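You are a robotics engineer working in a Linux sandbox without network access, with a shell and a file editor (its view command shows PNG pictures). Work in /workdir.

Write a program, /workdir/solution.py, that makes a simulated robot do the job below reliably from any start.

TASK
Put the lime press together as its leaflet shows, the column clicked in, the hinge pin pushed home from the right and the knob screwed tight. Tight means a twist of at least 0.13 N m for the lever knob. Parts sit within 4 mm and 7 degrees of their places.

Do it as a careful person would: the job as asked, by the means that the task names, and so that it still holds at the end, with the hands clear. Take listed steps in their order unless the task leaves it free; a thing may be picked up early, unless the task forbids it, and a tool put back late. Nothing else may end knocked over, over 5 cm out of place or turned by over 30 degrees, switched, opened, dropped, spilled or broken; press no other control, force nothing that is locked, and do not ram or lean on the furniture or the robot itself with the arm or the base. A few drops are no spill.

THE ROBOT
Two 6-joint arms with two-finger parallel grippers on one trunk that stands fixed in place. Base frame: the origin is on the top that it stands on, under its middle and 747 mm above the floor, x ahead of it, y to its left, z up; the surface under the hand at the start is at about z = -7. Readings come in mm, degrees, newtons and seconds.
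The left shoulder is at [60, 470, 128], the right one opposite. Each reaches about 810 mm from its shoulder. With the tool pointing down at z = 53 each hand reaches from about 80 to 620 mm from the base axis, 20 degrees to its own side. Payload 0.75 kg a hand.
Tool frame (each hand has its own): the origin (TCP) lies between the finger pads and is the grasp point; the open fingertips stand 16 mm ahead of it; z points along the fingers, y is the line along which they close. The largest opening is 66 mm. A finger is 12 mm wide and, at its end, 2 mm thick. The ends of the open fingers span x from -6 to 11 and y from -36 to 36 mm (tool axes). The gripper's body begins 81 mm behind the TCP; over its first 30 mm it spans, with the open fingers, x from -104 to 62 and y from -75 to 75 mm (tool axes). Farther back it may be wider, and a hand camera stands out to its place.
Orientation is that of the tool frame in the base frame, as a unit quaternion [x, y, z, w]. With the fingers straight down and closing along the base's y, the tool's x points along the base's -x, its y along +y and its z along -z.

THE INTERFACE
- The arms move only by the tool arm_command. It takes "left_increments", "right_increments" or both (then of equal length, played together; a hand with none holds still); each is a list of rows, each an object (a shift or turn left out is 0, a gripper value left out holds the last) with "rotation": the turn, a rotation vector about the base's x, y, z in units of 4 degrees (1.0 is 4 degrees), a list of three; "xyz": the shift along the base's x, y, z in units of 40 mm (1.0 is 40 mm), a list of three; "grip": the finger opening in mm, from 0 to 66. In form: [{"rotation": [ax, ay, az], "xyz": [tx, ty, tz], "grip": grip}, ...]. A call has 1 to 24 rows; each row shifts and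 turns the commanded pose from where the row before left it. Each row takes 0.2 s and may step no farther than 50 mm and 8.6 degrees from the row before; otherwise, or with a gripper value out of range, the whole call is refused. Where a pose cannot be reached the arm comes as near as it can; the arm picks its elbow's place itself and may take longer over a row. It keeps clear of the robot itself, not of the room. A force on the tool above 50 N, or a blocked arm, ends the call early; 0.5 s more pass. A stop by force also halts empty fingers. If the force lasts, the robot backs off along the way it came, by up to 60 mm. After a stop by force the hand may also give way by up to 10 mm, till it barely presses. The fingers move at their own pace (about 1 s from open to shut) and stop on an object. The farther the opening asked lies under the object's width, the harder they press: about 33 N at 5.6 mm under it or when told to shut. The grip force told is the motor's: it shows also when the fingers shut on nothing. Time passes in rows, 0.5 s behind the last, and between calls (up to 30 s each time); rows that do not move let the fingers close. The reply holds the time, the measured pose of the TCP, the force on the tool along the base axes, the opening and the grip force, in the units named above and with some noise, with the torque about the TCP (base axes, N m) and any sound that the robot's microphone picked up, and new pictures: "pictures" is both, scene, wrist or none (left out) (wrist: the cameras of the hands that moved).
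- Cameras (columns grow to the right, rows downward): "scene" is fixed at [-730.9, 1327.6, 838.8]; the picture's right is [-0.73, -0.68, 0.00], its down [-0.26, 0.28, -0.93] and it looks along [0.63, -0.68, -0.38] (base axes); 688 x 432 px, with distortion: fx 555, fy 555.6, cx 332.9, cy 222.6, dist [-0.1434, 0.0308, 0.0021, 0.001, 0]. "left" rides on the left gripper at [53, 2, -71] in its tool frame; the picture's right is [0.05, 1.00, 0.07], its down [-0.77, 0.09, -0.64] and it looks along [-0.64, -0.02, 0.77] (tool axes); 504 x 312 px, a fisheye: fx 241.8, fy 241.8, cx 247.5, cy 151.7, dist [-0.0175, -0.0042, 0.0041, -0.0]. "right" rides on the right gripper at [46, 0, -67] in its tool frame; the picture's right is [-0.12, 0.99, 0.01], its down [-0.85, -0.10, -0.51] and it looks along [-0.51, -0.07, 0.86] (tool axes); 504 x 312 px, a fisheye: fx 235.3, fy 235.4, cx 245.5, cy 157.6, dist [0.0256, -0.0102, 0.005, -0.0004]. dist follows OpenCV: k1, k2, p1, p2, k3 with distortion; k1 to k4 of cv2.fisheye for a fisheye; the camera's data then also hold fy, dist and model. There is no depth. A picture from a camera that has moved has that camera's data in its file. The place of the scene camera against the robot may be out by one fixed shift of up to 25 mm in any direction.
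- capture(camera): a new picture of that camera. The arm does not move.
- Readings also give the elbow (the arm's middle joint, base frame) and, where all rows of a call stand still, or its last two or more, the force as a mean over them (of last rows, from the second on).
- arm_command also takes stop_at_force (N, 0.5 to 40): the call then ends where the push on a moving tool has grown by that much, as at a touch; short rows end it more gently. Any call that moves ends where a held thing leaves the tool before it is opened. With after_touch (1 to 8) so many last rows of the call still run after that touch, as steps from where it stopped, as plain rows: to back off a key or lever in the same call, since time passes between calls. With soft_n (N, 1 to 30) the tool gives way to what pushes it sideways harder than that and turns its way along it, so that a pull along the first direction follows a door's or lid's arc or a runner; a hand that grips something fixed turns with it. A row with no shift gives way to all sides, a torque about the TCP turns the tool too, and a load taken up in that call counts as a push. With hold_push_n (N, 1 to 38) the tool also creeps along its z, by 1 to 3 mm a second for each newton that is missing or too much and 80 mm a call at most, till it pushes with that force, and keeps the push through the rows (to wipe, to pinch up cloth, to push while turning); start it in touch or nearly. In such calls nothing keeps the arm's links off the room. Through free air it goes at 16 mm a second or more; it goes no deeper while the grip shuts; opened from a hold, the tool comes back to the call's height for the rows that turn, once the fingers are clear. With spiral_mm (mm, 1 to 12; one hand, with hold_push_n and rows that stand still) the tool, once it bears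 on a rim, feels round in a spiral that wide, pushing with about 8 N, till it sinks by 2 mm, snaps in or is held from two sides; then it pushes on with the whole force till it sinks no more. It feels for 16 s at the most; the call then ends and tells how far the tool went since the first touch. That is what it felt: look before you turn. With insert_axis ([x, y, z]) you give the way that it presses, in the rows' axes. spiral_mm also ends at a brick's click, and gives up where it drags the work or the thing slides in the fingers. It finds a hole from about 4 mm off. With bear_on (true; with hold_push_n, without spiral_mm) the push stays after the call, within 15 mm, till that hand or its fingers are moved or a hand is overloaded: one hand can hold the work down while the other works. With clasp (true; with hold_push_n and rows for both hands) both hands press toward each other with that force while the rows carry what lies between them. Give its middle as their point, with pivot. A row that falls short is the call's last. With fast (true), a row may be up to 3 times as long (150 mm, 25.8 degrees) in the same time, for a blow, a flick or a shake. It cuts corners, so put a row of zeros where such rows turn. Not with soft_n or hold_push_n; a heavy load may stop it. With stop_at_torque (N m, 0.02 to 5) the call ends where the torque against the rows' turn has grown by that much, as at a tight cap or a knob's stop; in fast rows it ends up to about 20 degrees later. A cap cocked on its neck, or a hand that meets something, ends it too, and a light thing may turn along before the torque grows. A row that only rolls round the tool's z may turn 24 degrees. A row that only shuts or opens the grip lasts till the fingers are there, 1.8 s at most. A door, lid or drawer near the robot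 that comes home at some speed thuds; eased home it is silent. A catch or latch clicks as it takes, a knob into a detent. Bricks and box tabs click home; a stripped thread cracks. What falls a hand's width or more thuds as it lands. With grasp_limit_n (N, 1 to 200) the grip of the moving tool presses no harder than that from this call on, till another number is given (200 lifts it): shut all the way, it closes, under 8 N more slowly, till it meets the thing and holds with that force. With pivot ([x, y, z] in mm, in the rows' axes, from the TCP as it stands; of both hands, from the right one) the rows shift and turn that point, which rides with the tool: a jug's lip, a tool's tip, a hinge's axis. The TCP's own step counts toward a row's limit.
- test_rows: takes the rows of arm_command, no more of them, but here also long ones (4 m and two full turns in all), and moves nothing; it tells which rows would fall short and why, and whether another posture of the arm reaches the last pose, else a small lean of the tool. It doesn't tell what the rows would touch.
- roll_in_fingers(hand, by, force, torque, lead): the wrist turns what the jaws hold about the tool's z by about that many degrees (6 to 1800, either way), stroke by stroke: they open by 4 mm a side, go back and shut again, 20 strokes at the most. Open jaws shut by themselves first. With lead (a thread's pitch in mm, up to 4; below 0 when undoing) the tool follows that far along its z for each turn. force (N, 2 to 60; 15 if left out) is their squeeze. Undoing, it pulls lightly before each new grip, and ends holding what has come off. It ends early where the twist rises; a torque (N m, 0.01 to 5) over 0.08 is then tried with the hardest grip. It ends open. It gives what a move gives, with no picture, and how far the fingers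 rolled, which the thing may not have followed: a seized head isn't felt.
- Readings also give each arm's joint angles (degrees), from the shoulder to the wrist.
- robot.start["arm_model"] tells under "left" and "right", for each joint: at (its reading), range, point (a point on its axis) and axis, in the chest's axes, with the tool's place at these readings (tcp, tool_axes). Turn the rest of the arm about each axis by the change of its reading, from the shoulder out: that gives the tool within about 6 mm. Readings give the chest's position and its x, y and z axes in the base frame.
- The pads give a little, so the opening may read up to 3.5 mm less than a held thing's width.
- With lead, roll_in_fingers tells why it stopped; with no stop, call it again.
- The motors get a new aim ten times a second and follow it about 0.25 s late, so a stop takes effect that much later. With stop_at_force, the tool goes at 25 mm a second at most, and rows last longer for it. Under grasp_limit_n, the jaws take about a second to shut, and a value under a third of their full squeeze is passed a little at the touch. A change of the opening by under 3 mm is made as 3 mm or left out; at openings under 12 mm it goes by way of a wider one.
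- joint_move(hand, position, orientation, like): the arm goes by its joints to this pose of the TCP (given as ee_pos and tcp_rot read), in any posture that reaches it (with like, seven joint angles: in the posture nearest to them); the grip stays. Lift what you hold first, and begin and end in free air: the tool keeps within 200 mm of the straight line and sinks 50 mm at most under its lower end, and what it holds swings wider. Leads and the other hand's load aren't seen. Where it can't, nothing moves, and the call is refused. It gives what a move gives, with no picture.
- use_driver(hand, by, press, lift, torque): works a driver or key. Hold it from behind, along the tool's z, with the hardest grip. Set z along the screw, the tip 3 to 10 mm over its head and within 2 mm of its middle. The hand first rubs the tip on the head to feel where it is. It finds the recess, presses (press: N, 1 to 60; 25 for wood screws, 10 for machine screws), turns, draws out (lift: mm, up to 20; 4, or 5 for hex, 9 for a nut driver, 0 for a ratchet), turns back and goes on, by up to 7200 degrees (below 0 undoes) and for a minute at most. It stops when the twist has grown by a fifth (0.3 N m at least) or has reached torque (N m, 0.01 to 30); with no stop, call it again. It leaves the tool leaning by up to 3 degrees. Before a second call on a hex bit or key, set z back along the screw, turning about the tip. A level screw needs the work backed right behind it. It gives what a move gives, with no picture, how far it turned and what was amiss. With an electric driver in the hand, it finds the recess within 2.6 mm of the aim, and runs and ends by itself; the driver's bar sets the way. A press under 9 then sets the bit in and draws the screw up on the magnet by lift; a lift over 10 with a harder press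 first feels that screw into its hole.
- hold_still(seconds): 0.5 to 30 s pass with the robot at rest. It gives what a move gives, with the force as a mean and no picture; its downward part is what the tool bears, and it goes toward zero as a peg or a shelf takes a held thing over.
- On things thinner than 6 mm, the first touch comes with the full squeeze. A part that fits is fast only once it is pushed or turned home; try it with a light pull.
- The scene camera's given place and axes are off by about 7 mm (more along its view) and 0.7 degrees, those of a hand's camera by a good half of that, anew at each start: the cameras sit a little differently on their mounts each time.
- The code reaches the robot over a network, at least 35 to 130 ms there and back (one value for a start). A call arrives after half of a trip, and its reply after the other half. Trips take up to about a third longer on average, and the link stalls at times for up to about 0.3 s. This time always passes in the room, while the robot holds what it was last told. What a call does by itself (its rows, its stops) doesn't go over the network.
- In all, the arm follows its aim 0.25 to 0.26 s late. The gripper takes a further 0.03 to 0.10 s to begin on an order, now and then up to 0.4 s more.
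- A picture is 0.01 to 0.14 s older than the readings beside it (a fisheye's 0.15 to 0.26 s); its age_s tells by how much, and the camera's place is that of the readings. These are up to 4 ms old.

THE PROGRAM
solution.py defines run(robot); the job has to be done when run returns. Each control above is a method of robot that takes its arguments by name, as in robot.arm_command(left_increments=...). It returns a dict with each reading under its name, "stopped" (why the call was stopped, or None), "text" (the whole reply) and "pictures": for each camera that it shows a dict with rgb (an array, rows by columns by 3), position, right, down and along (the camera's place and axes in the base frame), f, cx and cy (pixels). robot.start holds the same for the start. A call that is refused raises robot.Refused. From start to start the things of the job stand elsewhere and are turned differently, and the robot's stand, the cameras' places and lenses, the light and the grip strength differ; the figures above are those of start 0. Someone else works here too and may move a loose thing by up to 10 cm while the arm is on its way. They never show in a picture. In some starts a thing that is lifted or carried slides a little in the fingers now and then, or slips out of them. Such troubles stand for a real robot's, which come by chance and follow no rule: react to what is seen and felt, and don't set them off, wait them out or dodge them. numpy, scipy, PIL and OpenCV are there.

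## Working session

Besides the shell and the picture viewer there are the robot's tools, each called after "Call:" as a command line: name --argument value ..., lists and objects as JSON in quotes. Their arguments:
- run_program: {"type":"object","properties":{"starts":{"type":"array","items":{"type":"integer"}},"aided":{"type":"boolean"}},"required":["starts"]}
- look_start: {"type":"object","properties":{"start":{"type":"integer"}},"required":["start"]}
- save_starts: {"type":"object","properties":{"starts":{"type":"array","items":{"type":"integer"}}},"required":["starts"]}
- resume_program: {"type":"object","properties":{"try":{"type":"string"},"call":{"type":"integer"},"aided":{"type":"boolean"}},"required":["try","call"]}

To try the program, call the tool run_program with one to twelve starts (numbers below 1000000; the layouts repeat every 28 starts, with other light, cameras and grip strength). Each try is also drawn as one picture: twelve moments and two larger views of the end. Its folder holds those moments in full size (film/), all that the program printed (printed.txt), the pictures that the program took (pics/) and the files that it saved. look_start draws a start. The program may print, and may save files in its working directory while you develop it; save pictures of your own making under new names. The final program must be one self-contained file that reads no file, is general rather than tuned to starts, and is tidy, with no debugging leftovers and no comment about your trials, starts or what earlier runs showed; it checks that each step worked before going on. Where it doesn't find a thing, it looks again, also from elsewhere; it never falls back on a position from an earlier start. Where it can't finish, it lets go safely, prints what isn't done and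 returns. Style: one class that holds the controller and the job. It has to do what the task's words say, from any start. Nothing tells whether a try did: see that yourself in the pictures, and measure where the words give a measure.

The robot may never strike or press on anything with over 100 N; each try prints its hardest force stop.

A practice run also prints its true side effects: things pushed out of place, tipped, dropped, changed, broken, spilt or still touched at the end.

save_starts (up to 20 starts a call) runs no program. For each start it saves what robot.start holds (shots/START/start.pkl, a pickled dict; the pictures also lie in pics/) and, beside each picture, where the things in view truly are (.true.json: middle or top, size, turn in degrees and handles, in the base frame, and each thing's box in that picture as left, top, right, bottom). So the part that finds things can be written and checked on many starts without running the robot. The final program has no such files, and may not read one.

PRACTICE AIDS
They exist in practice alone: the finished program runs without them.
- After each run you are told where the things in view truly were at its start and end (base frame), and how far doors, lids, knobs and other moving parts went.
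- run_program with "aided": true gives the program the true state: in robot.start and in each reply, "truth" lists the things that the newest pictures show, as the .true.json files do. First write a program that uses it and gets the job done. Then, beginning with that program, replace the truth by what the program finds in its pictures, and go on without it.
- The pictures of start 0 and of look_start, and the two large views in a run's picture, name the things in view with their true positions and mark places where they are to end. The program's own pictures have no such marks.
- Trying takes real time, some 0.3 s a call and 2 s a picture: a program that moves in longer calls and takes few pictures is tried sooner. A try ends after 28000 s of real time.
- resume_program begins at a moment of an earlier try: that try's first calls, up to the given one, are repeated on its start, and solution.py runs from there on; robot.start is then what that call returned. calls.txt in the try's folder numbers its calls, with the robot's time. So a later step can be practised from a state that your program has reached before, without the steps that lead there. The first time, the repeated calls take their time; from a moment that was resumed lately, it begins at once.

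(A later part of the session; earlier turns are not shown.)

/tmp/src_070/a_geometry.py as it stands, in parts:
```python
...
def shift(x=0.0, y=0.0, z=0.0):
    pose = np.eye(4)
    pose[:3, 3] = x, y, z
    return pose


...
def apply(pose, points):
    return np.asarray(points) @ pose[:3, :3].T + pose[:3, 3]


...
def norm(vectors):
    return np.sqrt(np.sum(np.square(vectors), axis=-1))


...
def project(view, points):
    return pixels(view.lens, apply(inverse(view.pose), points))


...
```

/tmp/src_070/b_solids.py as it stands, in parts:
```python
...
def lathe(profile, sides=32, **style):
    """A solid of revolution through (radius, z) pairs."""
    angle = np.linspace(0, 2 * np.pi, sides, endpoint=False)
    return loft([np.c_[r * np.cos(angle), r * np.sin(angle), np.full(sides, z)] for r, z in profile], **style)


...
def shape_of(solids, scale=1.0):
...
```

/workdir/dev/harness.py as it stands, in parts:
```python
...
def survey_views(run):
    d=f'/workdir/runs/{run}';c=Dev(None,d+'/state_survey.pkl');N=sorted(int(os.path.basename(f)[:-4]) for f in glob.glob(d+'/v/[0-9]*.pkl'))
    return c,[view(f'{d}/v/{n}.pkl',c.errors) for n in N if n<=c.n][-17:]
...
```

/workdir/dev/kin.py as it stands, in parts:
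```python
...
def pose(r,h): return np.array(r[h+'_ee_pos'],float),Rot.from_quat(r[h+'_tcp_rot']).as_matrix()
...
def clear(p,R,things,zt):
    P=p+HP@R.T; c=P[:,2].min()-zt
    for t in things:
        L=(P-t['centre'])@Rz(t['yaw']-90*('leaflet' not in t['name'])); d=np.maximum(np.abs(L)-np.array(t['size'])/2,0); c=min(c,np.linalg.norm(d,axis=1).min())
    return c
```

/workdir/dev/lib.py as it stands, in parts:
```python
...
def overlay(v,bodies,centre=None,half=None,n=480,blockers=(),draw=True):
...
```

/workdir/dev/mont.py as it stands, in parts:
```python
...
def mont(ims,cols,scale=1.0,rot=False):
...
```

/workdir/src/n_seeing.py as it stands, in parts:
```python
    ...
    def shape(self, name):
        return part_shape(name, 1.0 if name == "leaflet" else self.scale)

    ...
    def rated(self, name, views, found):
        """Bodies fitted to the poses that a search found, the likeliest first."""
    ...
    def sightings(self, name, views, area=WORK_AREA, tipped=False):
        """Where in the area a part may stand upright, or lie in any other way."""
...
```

Call:
run_program --starts '[140,141,142,143,144,145,146,147,148,149,150,151]' --aided true

```text
start 140: the program ran to its end; ended at 1566 s after 1155 calls; force stops 0; side effects: none; picture: runs/072_start140/film.png
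truly, at the start (base frame, mm): lime press base middle [247.0, -92.0, 38.0], turned -75.0 degrees; steel juice cup middle [512.0, -79.0, 19.0], turned 71.0 degrees; funnel holder middle [301.0, -384.0, 6.0], turned -107.0 degrees; press funnel middle [502.0, 65.0, 12.0], turned -128.0 degrees; strainer cone middle [376.0, -2.0, 11.0], turned -55.0 degrees; return spring middle [328.0, -288.0, 16.0], turned 102.0 degrees; press head middle [474.0, -242.0, 9.0], turned -104.0 degrees; press lever middle [638.0, 182.0, 18.0], turned 17.0 degrees; hinge pin middle [355.0, 202.0, 12.0], turned 65.0 degrees; press column middle [451.0, 203.0, 90.0], turned 75.0 degrees; lever knob middle [209.0, 163.0, 8.0], turned -103.0 degrees; blue clay cup middle [386.0, 574.0, 18.0], turned -68.0 degrees; yellow clay cup middle [305.0, 555.0, 18.0], turned -98.0 degrees; deck rest middle [422.0, 760.0, -2.0], turned 101.0 degrees; green clay cup middle [352.0, 447.0, 18.0], turned -132.0 degrees; tasting carrier leaflet middle [644.0, 773.0, 131.0], turned -89.0 degrees
truly, at the end (base frame, mm): lime press base middle [135.0, -103.0, 38.0], turned -44.0 degrees; steel juice cup middle [116.0, -121.0, 30.0], turned 113.0 degrees; funnel holder middle [138.0, -100.0, 96.0], turned -44.0 degrees; press funnel middle [117.0, -121.0, 84.0], turned -144.0 degrees; strainer cone middle [117.0, -122.0, 112.0], turned 6.0 degrees; return spring middle [171.0, -66.0, 133.0], turned -145.0 degrees; press head middle [140.0, -97.0, 172.0], turned -44.0 degrees; press lever middle [118.0, -119.0, 214.0], turned -45.0 degrees; hinge pin middle [173.0, -68.0, 215.0], turned -45.0 degrees; press column middle [171.0, -65.0, 138.0], turned -44.0 degrees; lever knob middle [63.0, -174.0, 240.0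], turned -64.0 degrees; green clay cup middle [352.0, 447.0, 18.0], turned -132.0 degrees; yellow clay cup middle [305.0, 555.0, 18.0], turned -98.0 degrees; blue clay cup middle [386.0, 574.0, 18.0], turned -68.0 degrees; press parts rack middle [367.0, 182.0, 13.0], turned -104.0 degrees

start 141: the program ran to its end; ended at 1322 s after 1063 calls; force stops 0; side effects: none; picture: runs/072_start141/film.png
truly, at the start (base frame, mm): lime press base middle [315.0, -7.0, 41.0], turned 84.0 degrees; steel juice cup middle [240.0, -180.0, 23.0], turned -42.0 degrees; funnel holder middle [376.0, -202.0, 12.0], turned -80.0 degrees; press funnel middle [477.0, 255.0, 18.0], turned 100.0 degrees; strainer cone middle [376.0, -429.0, 16.0], turned 165.0 degrees; return spring middle [155.0, -245.0, 21.0], turned 46.0 degrees; press head middle [161.0, -46.0, 15.0], turned -25.0 degrees; press lever middle [187.0, 170.0, 23.0], turned -127.0 degrees; hinge pin middle [327.0, 291.0, 8.0], turned -2.0 degrees; press column middle [499.0, 172.0, 89.0], turned 84.0 degrees; lever knob middle [95.0, 77.0, 14.0], turned 129.0 degrees; press parts rack middle [427.0, 141.0, 19.0], turned -96.0 degrees; lime press leaflet middle [563.0, -352.0, 130.0], turned -98.0 degrees; green clay cup middle [333.0, 395.0, 27.0], turned -129.0 degrees
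truly, at the end (base frame, mm): lime press base middle [221.0, -10.0, 41.0], turned 34.0 degrees; steel juice cup middle [235.0, -30.0, 34.0], turned -9.0 degrees; funnel holder middle [218.0, -6.0, 95.0], turned 34.0 degrees; press funnel middle [233.0, -30.0, 85.0], turned 48.0 degrees; strainer cone middle [233.0, -30.0, 111.0], turned -89.0 degrees; return spring middle [194.0, 31.0, 129.0], turned 63.0 degrees; press head middle [217.0, -4.0, 164.0], turned 34.0 degrees; press lever middle [233.0, -27.0, 203.0], turned 35.0 degrees; hinge pin middle [196.0, 32.0, 204.0], turned 34.0 degrees; press column middle [194.0, 30.0, 133.0], turned 34.0 degrees; lever knob middle [274.0, -86.0, 227.0], turned -16.0 degrees; green clay cup middle [333.0, 395.0, 27.0], turned -129.0 degrees; yellow clay cup middle [332.0, 499.0, 27.0], turned -133.0 degrees; blue clay cup middle [436.0, 483.0, 27.0], turned -43.0 degrees; lime press leaflet middle [563.0, -352.0, 130.0], turned -98.0 degrees

start 142: the program ran to its end; ended at 1989 s after 1289 calls; force stops 0; side effects: none; picture: runs/072_start142/film.png
truly, at the start (base frame, mm): lime press base middle [458.0, -62.0, 36.0], turned -171.0 degrees; steel juice cup middle [477.0, -298.0, 17.0], turned 171.0 degrees; funnel holder middle [314.0, -238.0, 5.0], turned 133.0 degrees; press funnel middle [212.0, -43.0, 11.0], turned -8.0 degrees; strainer cone middle [318.0, -71.0, 10.0], turned -80.0 degrees; return spring middle [128.0, -104.0, 14.0], turned -162.0 degrees; press head middle [357.0, -426.0, 8.0], turned 175.0 degrees; press lever middle [533.0, 118.0, 17.0], turned 81.0 degrees; hinge pin middle [228.0, 41.0, 11.0], turned -22.0 degrees; press column middle [384.0, 158.0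, 87.0], turned 98.0 degrees; lever knob middle [154.0, 71.0, 7.0], turned 145.0 degrees; blue clay cup middle [391.0, 480.0, 19.0], turned -42.0 degrees; deck rest middle [348.0, 751.0, -2.0], turned -69.0 degrees; tasting carrier leaflet middle [586.0, 743.0, 127.0], turned -85.0 degrees; yellow clay cup middle [220.0, 469.0, 19.0], turned -53.0 degrees; green clay cup middle [304.0, 358.0, 19.0], turned -85.0 degrees
truly, at the end (base frame, mm): lime press base middle [350.0, -64.0, 36.0], turned 11.0 degrees; steel juice cup middle [355.0, -88.0, 29.0], turned -147.0 degrees; funnel holder middle [349.0, -60.0, 92.0], turned 11.0 degrees; press funnel middle [354.0, -88.0, 81.0], turned 10.0 degrees; strainer cone middle [355.0, -88.0, 109.0], turned -111.0 degrees; return spring middle [128.0, -104.0, 14.0], turned -162.0 degrees; press head middle [357.0, -426.0, 8.0], turned 175.0 degrees; press lever middle [533.0, 118.0, 17.0], turned 81.0 degrees; hinge pin middle [228.0, 43.0, 11.0], turned -22.0 degrees; press column middle [340.0, -14.0, 134.0], turned 11.0 degrees; lever knob middle [154.0, 71.0, 7.0], turned 145.0 degrees; green clay cup middle [304.0, 358.0, 19.0], turned -85.0 degrees; yellow clay cup middle [220.0, 469.0, 19.0], turned -53.0 degrees; blue clay cup middle [391.0, 480.0, 19.0], turned -42.0 degrees

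start 143: the program ran to its end; ended at 1396 s after 1084 calls; force stops 0; side effects: none; picture: runs/072_start143/film.png
truly, at the start (base frame, mm): lime press base middle [255.0, -73.0, 37.0], turned -92.0 degrees; steel juice cup middle [82.0, -281.0, 19.0], turned 86.0 degrees; funnel holder middle [346.0, -231.0, 7.0], turned -72.0 degrees; press funnel middle [135.0, 213.0, 11.0], turned -64.0 degrees; strainer cone middle [196.0, -366.0, 12.0], turned 127.0 degrees; return spring middle [190.0, -211.0, 16.0], turned -123.0 degrees; press head middle [332.0, -409.0, 10.0], turned -73.0 degrees; press lever middle [499.0, -26.0, 18.0], turned -127.0 degrees; hinge pin middle [379.0, 159.0, 3.0], turned 124.0 degrees; press column middle [304.0, 162.0, 87.0], turned 89.0 degrees; lever knob middle [124.0, -67.0, 9.0], turned 91.0 degrees; blue clay cup middle [372.0, 481.0, 21.0], turned -127.0 degrees; yellow clay cup middle [290.0, 502.0, 21.0], turned -98.0 degrees; green clay cup middle [293.0, 368.0, 21.0], turned -56.0 degrees; deck rest middle [405.0, 703.0, 0.0], turned 80.0 degrees; lime press leaflet middle [533.0, -368.0, 135.0], turned -95.0 degrees
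truly, at the end (base frame, mm): lime press base middle [206.0, -54.0, 37.0], turned -100.0 degrees; steel juice cup middle [182.0, -49.0, 30.0], turned -27.0 degrees; funnel holder middle [210.0, -55.0, 93.0], turned -101.0 degrees; press funnel middle [182.0, -49.0, 83.0], turned -176.0 degrees; strainer cone middle [181.0, -49.0, 110.0], turned 161.0 degrees; return spring middle [256.0, -63.0, 129.0], turned -107.0 degrees; press head middle [213.0, -55.0, 166.0], turned -101.0 degrees; press lever middle [183.0, -50.0, 206.0], turned -100.0 degrees; hinge pin middle [254.0, -66.0, 207.0], turned -100.0 degrees; press column middle [255.0, -63.0, 134.0], turned 79.0 degrees; lever knob middle [110.0, -37.0, 232.0], turned 82.0 degrees; green clay cup middle [293.0, 368.0, 21.0], turned -56.0 degrees; yellow clay cup middle [290.0, 502.0, 21.0], turned -98.0 degrees; blue clay cup middle [372.0, 481.0, 21.0], turned -127.0 degrees; lime press leaflet middle [533.0, -368.0, 135.0], turned -95.0 degrees; press parts rack middle [234.0, 123.0, 14.0], turned -90.0 degrees

start 144: the program ran to its end; ended at 1348 s after 1065 calls; force stops 0; side effects: none; picture: runs/072_start144/film.png
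truly, at the start (base frame, mm): lime press base middle [350.0, -57.0, 36.0], turned -102.0 degrees; steel juice cup middle [107.0, -114.0, 17.0], turned 133.0 degrees; funnel holder middle [354.0, -247.0, 5.0], turned -134.0 degrees; press funnel middle [195.0, 188.0, 11.0], turned -73.0 degrees; strainer cone middle [152.0, -301.0, 10.0], turned -80.0 degrees; return spring middle [177.0, -216.0, 14.0], turned 150.0 degrees; press head middle [373.0, -368.0, 8.0], turned 107.0 degrees; press lever middle [533.0, 129.0, 17.0], turned -50.0 degrees; hinge pin middle [368.0, 125.0, 11.0], turned 130.0 degrees; press column middle [418.0, 148.0, 88.0], turned 68.0 degrees; lever knob middle [147.0, 2.0, 7.0], turned -104.0 degrees; press parts rack middle [335.0, 137.0, 12.0], turned -112.0 degrees; lime press leaflet middle [561.0, -386.0, 127.0], turned -97.0 degrees; green clay cup middle [352.0, 382.0, 16.0], turned -113.0 degrees
truly, at the end (base frame, mm): lime press base middle [232.0, -105.0, 36.0], turned 26.0 degrees; steel juice cup middle [244.0, -127.0, 29.0], turned 145.0 degrees; funnel holder middle [230.0, -101.0, 93.0], turned 25.0 degrees; press funnel middle [243.0, -128.0, 82.0], turned -74.0 degrees; strainer cone middle [243.0, -129.0, 110.0], turned 20.0 degrees; return spring middle [210.0, -58.0, 131.0], turned -80.0 degrees; press head middle [229.0, -98.0, 169.0], turned 25.0 degrees; press lever middle [242.0, -126.0, 210.0], turned 26.0 degrees; hinge pin middle [213.0, -57.0, 211.0], turned 26.0 degrees; press column middle [210.0, -58.0, 135.0], turned 25.0 degrees; lever knob middle [276.0, -195.0, 237.0], turned -54.0 degrees; green clay cup middle [352.0, 382.0, 16.0], turned -113.0 degrees; yellow clay cup middle [339.0, 542.0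, 16.0], turned -37.0 degrees; blue clay cup middle [431.0, 477.0, 16.0], turned -62.0 degrees; lime press leaflet middle [561.0, -386.0, 127.0], turned -97.0 degrees; press parts rack middle [335.0, 138.0, 12.0], turned -112.0 degrees

start 145: the program ran to its end; ended at 1254 s after 994 calls; force stops 0; side effects: none; picture: runs/072_start145/film.png
truly, at the start (base frame, mm): lime press base middle [400.0, -262.0, 36.0], turned 176.0 degrees; steel juice cup middle [119.0, -194.0, 19.0], turned 87.0 degrees; funnel holder middle [503.0, -73.0, 7.0], turned -27.0 degrees; press funnel middle [180.0, 32.0, 13.0], turned -166.0 degrees; strainer cone middle [149.0, -342.0, 12.0], turned 21.0 degrees; return spring middle [332.0, -425.0, 16.0], turned 101.0 degrees; press head middle [430.0, -470.0, 10.0], turned 25.0 degrees; press lever middle [326.0, -43.0, 18.0], turned 100.0 degrees; hinge pin middle [262.0, 136.0, 4.0], turned -9.0 degrees; press column middle [476.0, 135.0, 83.0], turned 98.0 degrees; lever knob middle [204.0, -45.0, 9.0], turned -150.0 degrees; blue clay cup middle [335.0, 459.0, 20.0], turned -139.0 degrees; green clay cup middle [342.0, 311.0, 20.0], turned -78.0 degrees; deck rest middle [380.0, 633.0, 1.0], turned -95.0 degrees; yellow clay cup middle [182.0, 387.0, 20.0], turned -137.0 degrees; tasting carrier leaflet middle [593.0, 675.0, 126.0], turned -90.0 degrees
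truly, at the end (base frame, mm): lime press base middle [291.0, -153.0, 36.0], turned 87.0 degrees; steel juice cup middle [315.0, -154.0, 29.0], turned 162.0 degrees; funnel holder middle [287.0, -153.0, 88.0], turned 87.0 degrees; press funnel middle [315.0, -154.0, 79.0], turned 142.0 degrees; strainer cone middle [315.0, -155.0, 104.0], turned -60.0 degrees; return spring middle [244.0, -150.0, 121.0], turned -170.0 degrees; press head middle [284.0, -152.0, 156.0], turned 87.0 degrees; press lever middle [313.0, -153.0, 194.0], turned 88.0 degrees; hinge pin middle [245.0, -147.0, 195.0], turned 87.0 degrees; press column middle [244.0, -150.0, 126.0], turned 87.0 degrees; lever knob middle [382.0, -155.0, 218.0], turned -110.0 degrees; blue clay cup middle [335.0, 459.0, 20.0], turned -139.0 degrees; green clay cup middle [342.0, 311.0, 20.0], turned -78.0 degrees; yellow clay cup middle [182.0, 387.0, 20.0], turned -137.0 degrees; deck rest middle [380.0, 633.0, 1.0], turned -95.0 degrees

start 146: the program ran to its end; ended at 1524 s after 1144 calls; force stops 0; side effects: none; picture: runs/072_start146/film.png
truly, at the start (base frame, mm): lime press base middle [344.0, -84.0, 35.0], turned -85.0 degrees; steel juice cup middle [193.0, -68.0, 17.0], turned 150.0 degrees; funnel holder middle [272.0, -248.0, 5.0], turned -93.0 degrees; press funnel middle [549.0, 165.0, 11.0], turned 99.0 degrees; strainer cone middle [10.0, -181.0, 10.0], turned -119.0 degrees; return spring middle [195.0, -443.0, 14.0], turned 80.0 degrees; press head middle [335.0, -363.0, 8.0], turned -87.0 degrees; press lever middle [393.0, 144.0, 26.0], turned 68.0 degrees; hinge pin middle [458.0, 220.0, 4.0], turned 87.0 degrees; press column middle [489.0,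 165.0, 85.0], turned 70.0 degrees; lever knob middle [239.0, 48.0, 7.0], turned -89.0 degrees; lime press leaflet middle [561.0, -326.0, 125.0], turned -91.0 degrees; press parts rack middle [409.0, 151.0, 12.0], turned -110.0 degrees; green clay cup middle [341.0, 409.0, 19.0], turned -128.0 degrees
truly, at the end (base frame, mm): lime press base middle [347.0, -27.0, 35.0], turned 1.0 degrees; steel juice cup middle [347.0, -52.0, 28.0], turned 113.0 degrees; funnel holder middle [347.0, -22.0, 90.0], turned 1.0 degrees; press funnel middle [348.0, -50.0, 80.0], turned 1.0 degrees; strainer cone middle [349.0, -51.0, 106.0], turned -166.0 degrees; return spring middle [347.0, 23.0, 126.0], turned -18.0 degrees; press head middle [348.0, -19.0, 163.0], turned 2.0 degrees; press lever middle [347.0, -49.0, 203.0], turned 1.0 degrees; hinge pin middle [349.0, 24.0, 204.0], turned 1.0 degrees; press column middle [346.0, 23.0, 131.0], turned 2.0 degrees; lever knob middle [348.0, -123.0, 228.0], turned 25.0 degrees; green clay cup middle [341.0, 409.0, 19.0], turned -128.0 degrees; yellow clay cup middle [287.0, 520.0, 19.0], turned -100.0 degrees; blue clay cup middle [366.0, 493.0, 19.0], turned -119.0 degrees; lime press leaflet middle [561.0, -326.0, 125.0], turned -91.0 degrees; press parts rack middle [409.0, 152.0, 12.0], turned -110.0 degrees

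start 147: the program ran to its end; ended at 1392 s after 1114 calls; force stops 0; side effects: none; picture: runs/072_start147/film.png
truly, at the start (base frame, mm): lime press base middle [349.0, -47.0, 39.0], turned -98.0 degrees; steel juice cup middle [201.0, -142.0, 20.0], turned 109.0 degrees; funnel holder middle [420.0, -200.0, 8.0], turned -83.0 degrees; press funnel middle [467.0, 222.0, 14.0], turned 89.0 degrees; strainer cone middle [71.0, -87.0, 13.0], turned 50.0 degrees; return spring middle [327.0, -360.0, 17.0], turned 38.0 degrees; press head middle [439.0, -303.0, 11.0], turned -93.0 degrees; press lever middle [510.0, 28.0, 20.0], turned -20.0 degrees; hinge pin middle [278.0, 271.0, 4.0], turned -10.0 degrees; press column middle [392.0, 196.0, 89.0], turned 99.0 degrees; lever knob middle [165.0, -12.0, 10.0], turned -137.0 degrees; press parts rack middle [323.0, 151.0, 15.0], turned -87.0 degrees; green clay cup middle [318.0, 409.0, 20.0], turned -80.0 degrees; lime press leaflet middle [607.0, -357.0, 118.0], turned -89.0 degrees
truly, at the end (base frame, mm): lime press base middle [318.0, -46.0, 39.0], turned 1.0 degrees; steel juice cup middle [319.0, -72.0, 31.0], turned 125.0 degrees; funnel holder middle [319.0, -41.0, 95.0], turned 2.0 degrees; press funnel middle [320.0, -71.0, 85.0], turned 163.0 degrees; strainer cone middle [320.0, -70.0, 112.0], turned 5.0 degrees; return spring middle [317.0, 6.0, 131.0], turned 21.0 degrees; press head middle [319.0, -38.0, 169.0], turned 2.0 degrees; press lever middle [320.0, -68.0, 209.0], turned 2.0 degrees; hinge pin middle [320.0, 5.0, 211.0], turned 1.0 degrees; press column middle [317.0, 5.0, 136.0], turned 2.0 degrees; lever knob middle [324.0, -144.0, 235.0], turned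 -24.0 degrees; green clay cup middle [318.0, 409.0, 20.0], turned -80.0 degrees; blue clay cup middle [410.0, 505.0, 20.0], turned -111.0 degrees; press parts rack middle [323.0, 152.0, 15.0], turned -86.0 degrees; lime press leaflet middle [607.0, -357.0, 118.0], turned -89.0 degrees

start 148: the program ran to its end; ended at 1434 s after 1149 calls; force stops 0; side effects: none; picture: runs/072_start148/film.png
truly, at the start (base frame, mm): lime press base middle [332.0, -3.0, 33.0], turned -90.0 degrees; steel juice cup middle [159.0, -28.0, 16.0], turned -73.0 degrees; funnel holder middle [379.0, -235.0, 4.0], turned -99.0 degrees; press funnel middle [226.0, 282.0, 10.0], turned 53.0 degrees; strainer cone middle [82.0, -155.0, 9.0], turned -53.0 degrees; return spring middle [307.0, -475.0, 13.0], turned -75.0 degrees; press head middle [363.0, -388.0, 7.0], turned -158.0 degrees; press lever middle [535.0, 51.0, 15.0], turned 101.0 degrees; hinge pin middle [390.0, 264.0, 0.0], turned 104.0 degrees; press column middle [432.0, 194.0, 81.0], turned 81.0 degrees; lever knob middle [117.0, 118.0, 6.0], turned -109.0 degrees; press parts rack middle [360.0, 166.0, 11.0], turned -99.0 degrees; lime press leaflet middle [612.0, -295.0, 135.0], turned -93.0 degrees; green clay cup middle [339.0, 438.0, 16.0], turned -94.0 degrees
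truly, at the end (base frame, mm): lime press base middle [308.0, -7.0, 33.0], turned 8.0 degrees; steel juice cup middle [312.0, -30.0, 26.0], turned -126.0 degrees; funnel holder middle [308.0, -2.0, 86.0], turned 7.0 degrees; press funnel middle [310.0, -31.0, 76.0], turned 2.0 degrees; strainer cone middle [309.0, -31.0, 102.0], turned -23.0 degrees; return spring middle [302.0, 40.0, 121.0], turned 96.0 degrees; press head middle [307.0, 0.0, 156.0], turned 7.0 degrees; press lever middle [311.0, -28.0, 194.0], turned 8.0 degrees; hinge pin middle [305.0, 41.0, 195.0], turned 7.0 degrees; press column middle [302.0, 41.0, 125.0], turned 7.0 degrees; lever knob middle [321.0, -98.0, 219.0], turned 109.0 degrees; green clay cup middle [339.0, 438.0, 16.0], turned -94.0 degrees; yellow clay cup middle [227.0, 577.0, 16.0], turned -80.0 degrees; blue clay cup middle [346.0, 610.0, 16.0], turned -110.0 degrees; press parts rack middle [359.0, 168.0, 11.0], turned -99.0 degrees; lime press leaflet middle [612.0, -295.0, 135.0], turned -93.0 degrees

start 149: the program ran to its end; ended at 1506 s after 1137 calls; force stops 0; side effects: none; picture: runs/072_start149/film.png
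truly, at the start (base frame, mm): lime press base middle [303.0, -169.0, 45.0], turned 75.0 degrees; steel juice cup middle [145.0, -156.0, 26.0], turned 102.0 degrees; funnel holder middle [402.0, -329.0, 13.0], turned 168.0 degrees; press funnel middle [406.0, 40.0, 30.0], turned 144.0 degrees; strainer cone middle [166.0, -289.0, 18.0], turned 108.0 degrees; return spring middle [295.0, -304.0, 23.0], turned -109.0 degrees; press head middle [287.0, -453.0, 17.0], turned 18.0 degrees; press lever middle [115.0, 58.0, 25.0], turned 166.0 degrees; hinge pin middle [374.0, 181.0, 20.0], turned -117.0 degrees; press column middle [455.0, 186.0, 97.0], turned 123.0 degrees; lever knob middle [296.0, -54.0, 15.0], turned -180.0 degrees; blue clay cup middle [420.0, 463.0, 24.0], turned -76.0 degrees; green clay cup middle [302.0, 425.0, 24.0], turned -128.0 degrees; yellow clay cup middle [244.0, 504.0, 24.0], turned -119.0 degrees; deck rest middle [419.0, 685.0, 5.0], turned -91.0 degrees; tasting carrier leaflet middle [655.0, 680.0, 132.0], turned -91.0 degrees
truly, at the end (base frame, mm): lime press base middle [279.0, -123.0, 45.0], turned 26.0 degrees; steel juice cup middle [291.0, -146.0, 37.0], turned 125.0 degrees; funnel holder middle [277.0, -119.0, 103.0], turned 26.0 degrees; press funnel middle [292.0, -145.0, 91.0], turned 146.0 degrees; strainer cone middle [293.0, -145.0, 119.0], turned 70.0 degrees; return spring middle [255.0, -77.0, 140.0], turned 19.0 degrees; press head middle [276.0, -116.0, 179.0], turned 26.0 degrees; press lever middle [290.0, -144.0, 220.0], turned 26.0 degrees; hinge pin middle [259.0, -75.0, 221.0], turned 26.0 degrees; press column middle [256.0, -76.0, 145.0], turned 26.0 degrees; lever knob middle [324.0, -213.0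, 246.0], turned 173.0 degrees; green clay cup middle [302.0, 425.0, 24.0], turned -128.0 degrees; yellow clay cup middle [244.0, 504.0, 24.0], turned -119.0 degrees; blue clay cup middle [420.0, 463.0, 24.0], turned -76.0 degrees; lime press leaflet middle [610.0, -383.0, 132.0], turned -91.0 degrees

start 150: the program ran to its end; ended at 1642 s after 1260 calls; force stops 0; side effects: none; picture: runs/072_start150/film.png
truly, at the start (base frame, mm): lime press base middle [354.0, -112.0, 34.0], turned -81.0 degrees; steel juice cup middle [193.0, -338.0, 17.0], turned -165.0 degrees; funnel holder middle [577.0, -100.0, 6.0], turned -150.0 degrees; press funnel middle [205.0, 58.0, 11.0], turned 171.0 degrees; strainer cone middle [472.0, -195.0, 10.0], turned 3.0 degrees; return spring middle [216.0, -435.0, 14.0], turned -126.0 degrees; press head middle [341.0, -390.0, 9.0], turned 127.0 degrees; press lever middle [527.0, 166.0, 16.0], turned 161.0 degrees; hinge pin middle [380.0, 72.0, 11.0], turned -120.0 degrees; press column middle [416.0, 116.0, 80.0], turned 89.0 degrees; lever knob middle [215.0, -183.0, 8.0], turned -178.0 degrees; press parts rack middle [351.0, 80.0, 12.0], turned -91.0 degrees; lime press leaflet middle [600.0, -414.0, 134.0], turned -94.0 degrees; green clay cup middle [358.0, 306.0, 21.0], turned -130.0 degrees; yellow clay cup middle [271.0, 414.0, 21.0], turned -62.0 degrees
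truly, at the end (base frame, mm): lime press base middle [258.0, -91.0, 34.0], turned -127.0 degrees; steel juice cup middle [239.0, -76.0, 27.0], turned -81.0 degrees; funnel holder middle [261.0, -93.0, 85.0], turned -127.0 degrees; press funnel middle [239.0, -77.0, 75.0], turned -168.0 degrees; strainer cone middle [239.0, -76.0, 100.0], turned -73.0 degrees; return spring middle [295.0, -118.0, 118.0], turned -22.0 degrees; press head middle [263.0, -95.0, 153.0], turned -127.0 degrees; press lever middle [239.0, -80.0, 190.0], turned -125.0 degrees; hinge pin middle [292.0, -121.0, 191.0], turned -126.0 degrees; press column middle [295.0, -119.0, 123.0], turned 53.0 degrees; lever knob middle [183.0, -40.0, 213.0], turned -68.0 degrees; yellow clay cup middle [271.0, 414.0, 21.0], turned -62.0 degrees; green clay cup middle [358.0, 306.0, 21.0], turned -130.0 degrees; blue clay cup middle [463.0, 436.0, 21.0], turned -64.0 degrees; lime press leaflet middle [600.0, -414.0, 134.0], turned -94.0 degrees

start 151: the program ran to its end; ended at 1261 s after 1022 calls; force stops 0; side effects: none; picture: runs/072_start151/film.png
truly, at the start (base frame, mm): lime press base middle [389.0, -45.0, 41.0], turned -79.0 degrees; steel juice cup middle [293.0, -190.0, 23.0], turned -162.0 degrees; funnel holder middle [457.0, -256.0, 11.0], turned 59.0 degrees; press funnel middle [196.0, 153.0, 17.0], turned 29.0 degrees; strainer cone middle [145.0, -266.0, 15.0], turned -95.0 degrees; return spring middle [306.0, -319.0, 20.0], turned 159.0 degrees; press head middle [375.0, -429.0, 14.0], turned 59.0 degrees; press lever middle [523.0, -79.0, 22.0], turned 1.0 degrees; hinge pin middle [439.0, 142.0, 17.0], turned 28.0 degrees; press column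 middle [487.0, 185.0, 91.0], turned 90.0 degrees; lever knob middle [220.0, -84.0, 12.0], turned 132.0 degrees; press parts rack middle [417.0, 145.0, 18.0], turned -90.0 degrees; lime press leaflet middle [654.0, -353.0, 139.0], turned -90.0 degrees
truly, at the end (base frame, mm): lime press base middle [329.0, -49.0, 41.0], turned 30.0 degrees; steel juice cup middle [343.0, -70.0, 34.0], turned -163.0 degrees; funnel holder middle [327.0, -45.0, 97.0], turned 30.0 degrees; press funnel middle [342.0, -71.0, 87.0], turned 33.0 degrees; strainer cone middle [342.0, -70.0, 113.0], turned -126.0 degrees; return spring middle [303.0, -6.0, 132.0], turned -41.0 degrees; press head middle [326.0, -43.0, 169.0], turned 30.0 degrees; press lever middle [342.0, -68.0, 209.0], turned 31.0 degrees; hinge pin middle [307.0, -4.0, 210.0], turned 31.0 degrees; press column middle [304.0, -6.0, 137.0], turned 30.0 degrees; lever knob middle [380.0, -131.0, 234.0], turned 170.0 degrees; green clay cup middle [307.0, 441.0, 25.0], turned -119.0 degrees; yellow clay cup middle [257.0, 530.0, 25.0], turned -116.0 degrees; blue clay cup middle [441.0, 467.0, 25.0], turned -77.0 degrees
```

```bash
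cd /workdir/dev; ./rt 072; grep -n "fitted cone" ../runs/072_start142/log.txt; H=45 ./lg 072_start142 $(grep "fitted cone" ../runs/072_start142/log.txt | cut -d' ' -f1) 2000; head -3 ../runs/072_start142/log.txt
```

```text
140: 122  the base isn't where it was.;1153 OK.;
141: 1061 OK.;
142: 444  the cone isn't where it was.;531  no hand can turn the spring over.;674  the spring is nowhere to be seen.;825  the spring is nowhere to be seen.;983  the spring is nowhere to be seen.;1126  the spring is nowhere to be seen.;1288 !! Giving up, as the spring is nowhere to be seen.  Not fitted: spring, head, lever, ;
143: 1082 OK.;
144: 1063 OK.;
145: 992 OK.;
146: 408  the funnel has slipped out of the fingers.;1142 OK.;
147: 224  the holder isn't where it was.;1112 OK.;
148: 356  the left arm can't reach its place.;1147 OK.;
149: 1135 OK.;
150: 510  the spring has slipped out of the fingers.;990  the pin isn't home.;1258 OK.;
151: 1020 OK.;
131:531 ## fitted cone 531
531 m2 press s0.59/795 [0 -.3 -.1 0 0 -.5]
531 m1 cone s0.60/81 [.8 1.4 .2 -.2 .4 -.1]
531 ## fitted cone 531
531 !! Trying again, as no hand can turn the spring over.
541 m2 press s0.59/847 [1.5 -1.2 -.2 .1 0 .4]
674 m2NO spring s0.27/123 [.3 .6 -8.4 -5.8 0 4.2]
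674 !! Trying again, as the spring is nowhere to be seen.
684 m2 press s0.59/853 [-.1 -.1 0 0 0 .1]
710 m3NO spring s0.33/109 [.8 1.3 9.5 -1.1 -.2 1.8]
825 m3NO spring s0.37/52 [6.2 -1.5 -1.8 6.4 -1.1 -6.8]
825 !! Trying again, as the spring is nowhere to be seen.
835 m2 press s0.59/855 [.1 -.2 -.2 0 .1 0]
861 m3NO spring s0.41/81 [3.4 -2 4.2 4.2 1.5 -2.8]
921 m3NO spring s0.25/118 [2.8 -.5 2.5 -2.5 -.1 -.4]
983 m3NO spring s0.37/113 [.8 -3.7 -2.5 9.3 -.4 1.9]
983 !! Trying again, as the spring is nowhere to be seen.
993 m2 press s0.59/854 [-.1 .2 .2 0 0 0]
1072 m2NO spring s0.23/106 [1 -2.2 -1.2 3.5 .3 1.7]
1126 !! Trying again, as the spring is nowhere to be seen.
1136 m2 press s0.59/855 [.3 0 0 0 0 0]
1162 m3NO spring s0.38/85 [-.4 -.9 3.3 -4.8 -1.4 -.6]
1168 m3NO spring s0.35/78 [1.9 -7.2 -2.3 2.9 -.1 -.6]
1228 m3NO spring s0.27/108 [-1.9 -5.9 .6 -3.3 .4 -2.7]
1288 m3NO spring s0.26/127 [-.9 .9 -.1 -1.5 0 -2.8]
1288 !! Giving up, as the spring is nowhere to be seen. Not fitted: spring, head, lever, pin, knob
== end call 1289 t 1989.4 cpu 192
scale 1.02 table -11.25 bas66 hol66 hea62 lea79 rac66 col64 lev61 cup54 fun54 con70 pin66 kno83 spr44
== survey call 54 t 85.3 cpu 51
site [336.87 -12.1 ] -80.98 ['cone'] 26 25.13
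```

```bash
cd /workdir/dev; cat > t57.py <<'E'
from harness import *
c,V=survey_views('072_start142');print(c.things['spring'].pose.round(1))
t=np.array(c.truth['spring']['centre']);c.things.pop('spring')
P=shift(t[0],t[1],c.table)
keep=lib.search
def spy(*a): r=keep(*a);print([(round(s,2),p[:3,3].round()) for s,p in r]);return r
lib.search=spy
B=c.sightings('spring',V);print([(b.pose[:3,3].round(),round(b.support,2),round(b.seen)) for b in B])
b=c.rated('spring',V,[(0,P)])[0];print(b.pose[:3,3],b.support)
b=min(B,key=lambda b:norm(b.pose[:2,3]-t[:2]))
ims=[]
for v in V:
    s=project(v,t)
    if 0<s[0]<504 and 0<s[1]<312 and v.clear[int(s[1]),int(s[0])]:
        ims+=[overlay(v,[b],t,45,200,draw=k) for k in (0,1)]
cv2.imwrite('/tmp/a.png',mont(ims,6))
E
python t57.py
```

```text
[[  0.1   0.1  -1.  333.6]
 [ -0.6  -0.8  -0.1 169.6]
 [ -0.8   0.6   0.1  -6.2]
 [  0.    0.    0.    1. ]]
[(np.float64(0.31), array([314.,  -8., -11.])), (np.float64(0.3), array([ 122., -104.,  -11.])), (np.float64(0.29), array([298., 168.,  -1.])), (np.float64(0.26), array([470.,  72., -11.]))]
[(array([ 124., -105.,   -8.]), np.float64(0.31), 203), (array([299., 166.,  -2.]), np.float64(0.24), 213), (array([314.,  -8., -12.]), np.float64(0.22), 249), (array([470.,  71., -11.]), np.float64(0.23), 243)]
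[ 127.51 -105.04   -8.6 ] 0.27370453797658695
```

View /tmp/a.png

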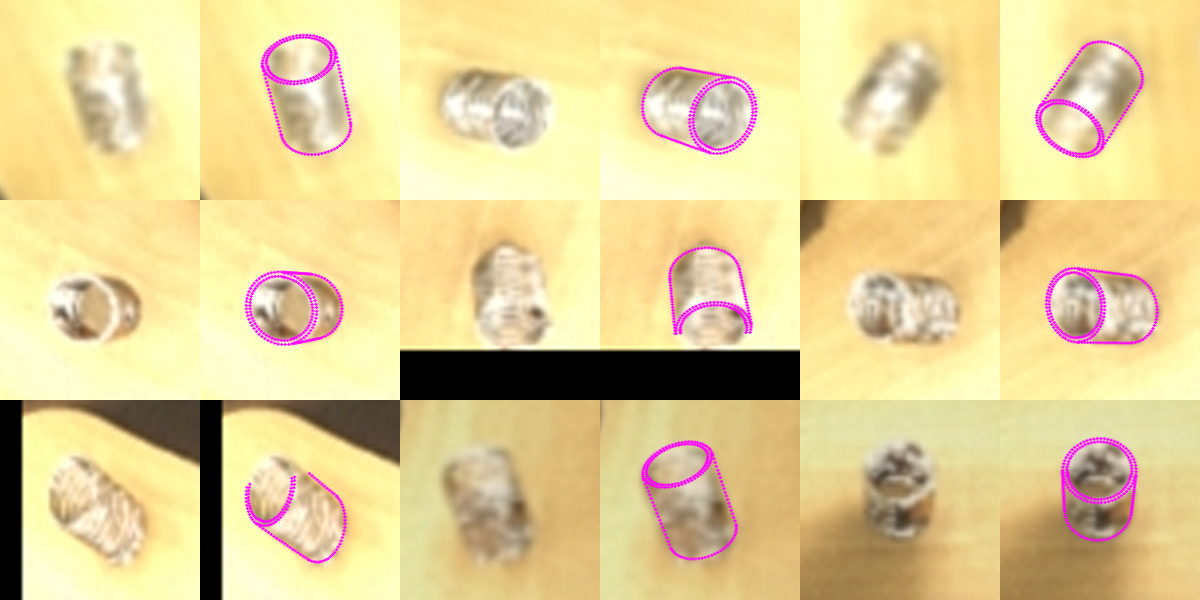

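```bash
cd /workdir; sed -n 1,75p src/b_solids.py; sed -n 129,139p src/b_solids.py; for d in runs/06[6-8]_* runs/07[02]_*; do grep -A1 "# grasp spring" $d/log.txt | grep " spring s" | head -1 | awk '{printf substr($4,3,3)" "}'; done; echo; cat dev/t45.py | head -5; ls dev/*.py | tr '\n' ' '
```

```text
# ---------------------------------------------------------------- solids and their edges

# How a face differs from its surroundings in red, green, blue and greenness.
PLAIN, GREEN, BRIGHT = (0, 0, 0, 0), (0, 0, 0, 1), (0.1, 0.45, 0.8, 0.35)
BLACK, DARK, WOOD = (-0.65, -0.6, -0.45, 0), (-0.58, -0.58, -0.58, 0), (0.3, 0.7, -0.3, 0.55)
# Points along a solid's edges, with the normals and tones of the faces on their two sides.
MARK = np.dtype([("point", float, 3), ("along", float, 3), ("normals", float, (2, 3)), ("tones", float, (2, 4)),
                 ("length", float), ("bevel", float), ("trust", float), ("pitch", float)])


def loft(rings, bevel=0.0, trust=1.0, tone=PLAIN, pitch=0.0):
    """A solid through anticlockwise rings of points that go up on its outside.

    Bevel, trust and pitch may be given for each ring, the tone for each band between two rings.  Edges with a
    pitch stand for the outline of a coil of wire round the z axis.
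    """
    a = np.array(rings, float)
    b = np.roll(a, -1, axis=1)
    normal = unit(np.cross(b[1:] - a[:-1], a[1:] - b[:-1]))
    faces = np.concatenate([np.stack(corners, axis=2).reshape(-1, 3, 3)
                            for corners in ((a[:-1], b[:-1], b[1:]), (a[:-1], b[1:], a[1:]))])
    faces = faces[norm(np.cross(faces[:, 1] - faces[:, 0], faces[:, 2] - faces[:, 0])) > 1e-6]
    tone = np.broadcast_to(tone, (len(a) - 1, 4))
    bevel, trust, pitch = (np.broadcast_to(value, len(a)) for value in (bevel, trust, pitch))
    closed, marks = np.allclose(a[0], a[-1]), []
    for i, j in np.ndindex(normal.shape[:2]):
        edges = [(a[i + 1, j], (normal[i, j - 1], normal[i, j]), tone[[i, i]], max(trust[i:i + 2]))]
        if i or closed:
            edges.append((b[i, j], (normal[i, j], normal[i - 1, j]), tone[[i, i - 1]], trust[i]))
        for end, normals, tones, worth in edges:
            span = end - a[i, j]
            length = norm(span)
            if worth and length > 1e-6 and normals[0] @ normals[1] < 0.9999:
                count = int(np.ceil(length / 2.2))
                marks += [(a[i, j] + span * (k + 0.5) / count, span / length, normals, tones, length / count,
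                           bevel[i], worth, pitch[i]) for k in range(count)]
    marks = np.array(marks, MARK)
    marks["pitch"] *= np.where(marks["point"][:, 2] > a[..., 2].max() / 2, 1, -1)
    return Record(faces=faces, marks=marks)


def outline(x0, x1, y0, y1, z, radius=(0, 0, 0, 0)):
    """A rectangle with these corner radii."""
    points = []
    for k, (x, y, r) in enumerate(zip((x1, x0, x0, x1), (y1, y1, y0, y0), radius)):
        cx, cy = x - r * (1 if k in (0, 3) else -1), y - r * (1 if k < 2 else -1)
        for angle in np.radians(90 * k + np.linspace(0, 90, 7 if r else 1)):
            points.append((cx + r * np.cos(angle), cy + r * np.sin(angle), z))
    return np.array(points)


def capped(rings, **style):
    return loft([0 * rings[0] + rings[0].mean(axis=0), *rings, 0 * rings[0] + rings[-1].mean(axis=0)], **style)


def block(x0, x1, y0, y1, z0, z1, **style):
    return capped([outline(x0, x1, y0, y1, z) for z in (z0, z1)], **style)


def sleeve(outer, inner, z0, z1):
    """A green rectangular tube, given by its outer and inner half sizes."""
    rings = [outline(-x, x, -y, y, z) for (x, y), z in
             ((outer, z0), (outer, z1), (inner, z1), (inner, z0), (outer, z0))]
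    return loft(rings, bevel=(1.2, 1.2, 0, 0, 1.2), trust=(1, 1, 1.5, 0, 1), tone=(GREEN, GREEN, DARK, GREEN))


def pierced(rim, z1, hole, floor=None, bevel=0.0, tone=PLAIN, hole_trust=1.0):
    """A plate from the outline rim up to z1 with a round hole (x, y, radius), which may have a floor."""
    middle, ahead = np.array(hole[:2]), np.roll(rim, -1, axis=0)
    steps = np.maximum(1, np.round(angle_between(rim[:, :2] - middle, ahead[:, :2] - middle) / 10))
    z0 = rim[0, 2]
    rim = np.concatenate([np.linspace(a[:2], b[:2], int(n), endpoint=False) for a, b, n in zip(rim, ahead, steps)])
    bore = middle + hole[2] * unit(rim - middle)
    rings = [(rim, z0, bevel, 1), (rim, z1, bevel, 1), (bore, z1, 0, hole_trust)]
    across = np.cross(marks["along"], sight)
    normal = unit(np.where(fold < 0.75, across, out - sight * dot(out, sight)[:, None]))
    normal *= np.where(rim & (dot(normal, out)[:, None] < 0), -1, 1)
    rounding = np.where(rim, normal, out) - out / np.sqrt(np.maximum(0.5 + fold / 2, 0.1))
    weight = marks["length"] * np.abs(dot(across, normal)) * marks["trust"] * np.where(rim[:, 0], 1.0, 0.5)
    front = np.where(facing[:, :1], marks["tones"][:, 0], marks["tones"][:, 1])
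    back = marks["tones"].sum(axis=1) - front
    tone = np.where((back == DARK).all(axis=1)[:, None], -back, np.where(rim, front, front - back))
    tone = np.where((front == DARK).all(axis=1)[:, None], np.where(rim, front, front - back), tone)
    return marks["point"] + marks["bevel"][:, None] * rounding, normal, weight, unit(tone), keep


from harness import *
from multiprocessing import Pool
# coverage of dropped parts: is there a plan?
def f(a):
    name,seed=a;rng=np.random.default_rng(seed)
dev/base.py dev/build.py dev/calls.py dev/cam.py dev/crop.py dev/dims.py dev/e1.py dev/e2.py dev/e3.py dev/e4.py dev/ed.py dev/harness.py dev/hyst.py dev/hyst2.py dev/kfit.py dev/kfit2.py dev/kin.py dev/lay.py dev/lib.py dev/lifts.py dev/mock.py dev/mont.py dev/moves.py dev/pinlib.py dev/pins.py dev/quant.py dev/rest.py dev/sfm.py dev/show.py dev/solution_061.py dev/solution_068.py dev/solution_072.py dev/stops.py dev/survey_pick.py dev/t1.py dev/t10.py dev/t11.py dev/t12.py dev/t13.py dev/t14.py dev/t15.py dev/t16.py dev/t17.py dev/t18.py dev/t19.py dev/t2.py dev/t20.py dev/t3.py dev/t30.py dev/t31.py dev/t32.py dev/t33.py dev/t34.py dev/t35.py dev/t36.py dev/t37.py dev/t38.py dev/t39.py dev/t4.py dev/t40.py dev/t41.py dev/t42.py dev/t43.py dev/t44.py dev/t45.py dev/t46.py dev/t47.py dev/t48.py dev/t49.py dev/t5.py dev/t50.py dev/t51.py dev/t52.py dev/t53.py dev/t54.py dev/t55.py dev/t56.py dev/t57.py dev/t6.py dev/t7.py dev/t8.py dev/t9.py dev/tip.py dev/torq.py dev/unused.py dev/whole.py 
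```

```bash
cd /workdir/dev; for d in ../runs/06[6-8]_* ../runs/07[02]_*; do grep -A2 "# grasp spring" $d/log.txt | grep " spring s" | head -1 | awk '{print substr($4,4,2)}'; done | sort -n | tr '\n' ' '; echo; cat > t58.py <<'E'
"""spring in the surveys under other tones"""
from harness import *
import multiprocessing as mp
OPT={'old':(BRIGHT,BRIGHT,BRIGHT),'a':((-.4,0,.8,.45),)*3,'b':((-.4,0,.8,.45),BRIGHT,(-.15,.25,.85,.4)),'c':(PLAIN,BRIGHT,BRIGHT)}
def one(d):
    run=os.path.basename(d);c,V=survey_views(run);c.things.pop('spring');t=np.array(c.truth['spring']['centre']);out=[]
    keep=c.shape
    for k,(side,top,look) in OPT.items():
        s=lathe([(15.4*c.scale, 0), (15.4*c.scale, 44*c.scale), (13.3*c.scale, 44*c.scale), (13.3*c.scale, 0), (15.4*c.scale, 0)], bevel=1, pitch=(5.5*c.scale, 5.5*c.scale, 0, 0, 0),tone=(side, top, PLAIN, PLAIN), trust=(1, 1, 0.3, 0, 1))
        S=shape_of([s]);c.shape=lambda n:S if n=='spring' else keep(n);lib.BRIGHT=look
        B=c.sightings('spring',V);lib.BRIGHT=BRIGHT;ok=lambda b:norm((apply(b.pose,b.shape.middle)-t))<20
        g=[b for b in B if ok(b)];w=[b for b in B if not ok(b)]
        out.append([g[0].merit-g[0].support if g else 0,g[0].support if g else 0,max([b.merit-b.support for b in w],default=0),max([b.support for b in w],default=0)])
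    return run[-3:],out
if __name__=='__main__':
    D=[d for p in sys.argv[1:] for d in sorted(glob.glob('/workdir/runs/'+p)) if os.path.exists(d+'/state_survey.pkl')]
    R=mp.Pool(2).map(one,D);A=np.array([r[1] for r in R])
    for i,k in enumerate(OPT):
        print(k,'score',np.sort(A[:,i,0])[[0,1,2,3,len(A)//2]].round(2),'support',np.sort(A[:,i,1])[[0,1,2,3,len(A)//2]].round(2),'false',np.sort(A[:,i,2])[-3:].round(2),np.sort(A[:,i,3])[-3:].round(2),'margin',np.sort(A[:,i,:2].sum(1)-A[:,i,2:].sum(1))[:4].round(2))
E
python t58.py '067*' '068_start12*' '070*' '072*'
```

```text
34 59 59 60 61 61 63 63 63 63 63 63 63 63 64 64 64 65 65 65 66 66 66 66 67 67 67 67 67 67 68 68 68 68 68 68 69 69 69 69 69 69 69 69 69 71 71 71 71 72 72 72 74 74 74 76 76 
old score [0.3  0.4  0.42 0.43 0.57] support [0.31 0.38 0.39 0.41 0.52] false [0.42 0.42 0.44] [0.33 0.38 0.4 ] margin [0.06 0.19 0.2  0.22]
a score [0.49 0.5  0.5  0.52 0.62] support [0.44 0.46 0.53 0.53 0.59] false [0.33 0.36 0.38] [0.31 0.34 0.38] margin [0.3  0.36 0.38 0.43]
b score [0.42 0.45 0.46 0.5  0.6 ] support [0.39 0.43 0.48 0.49 0.55] false [0.35 0.36 0.38] [0.22 0.27 0.35] margin [0.34 0.36 0.49 0.61]
c score [0.31 0.32 0.37 0.37 0.48] support [0.46 0.51 0.52 0.52 0.58] false [0.3  0.31 0.33] [0.32 0.37 0.38] margin [0.15 0.16 0.28 0.4 ]
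```

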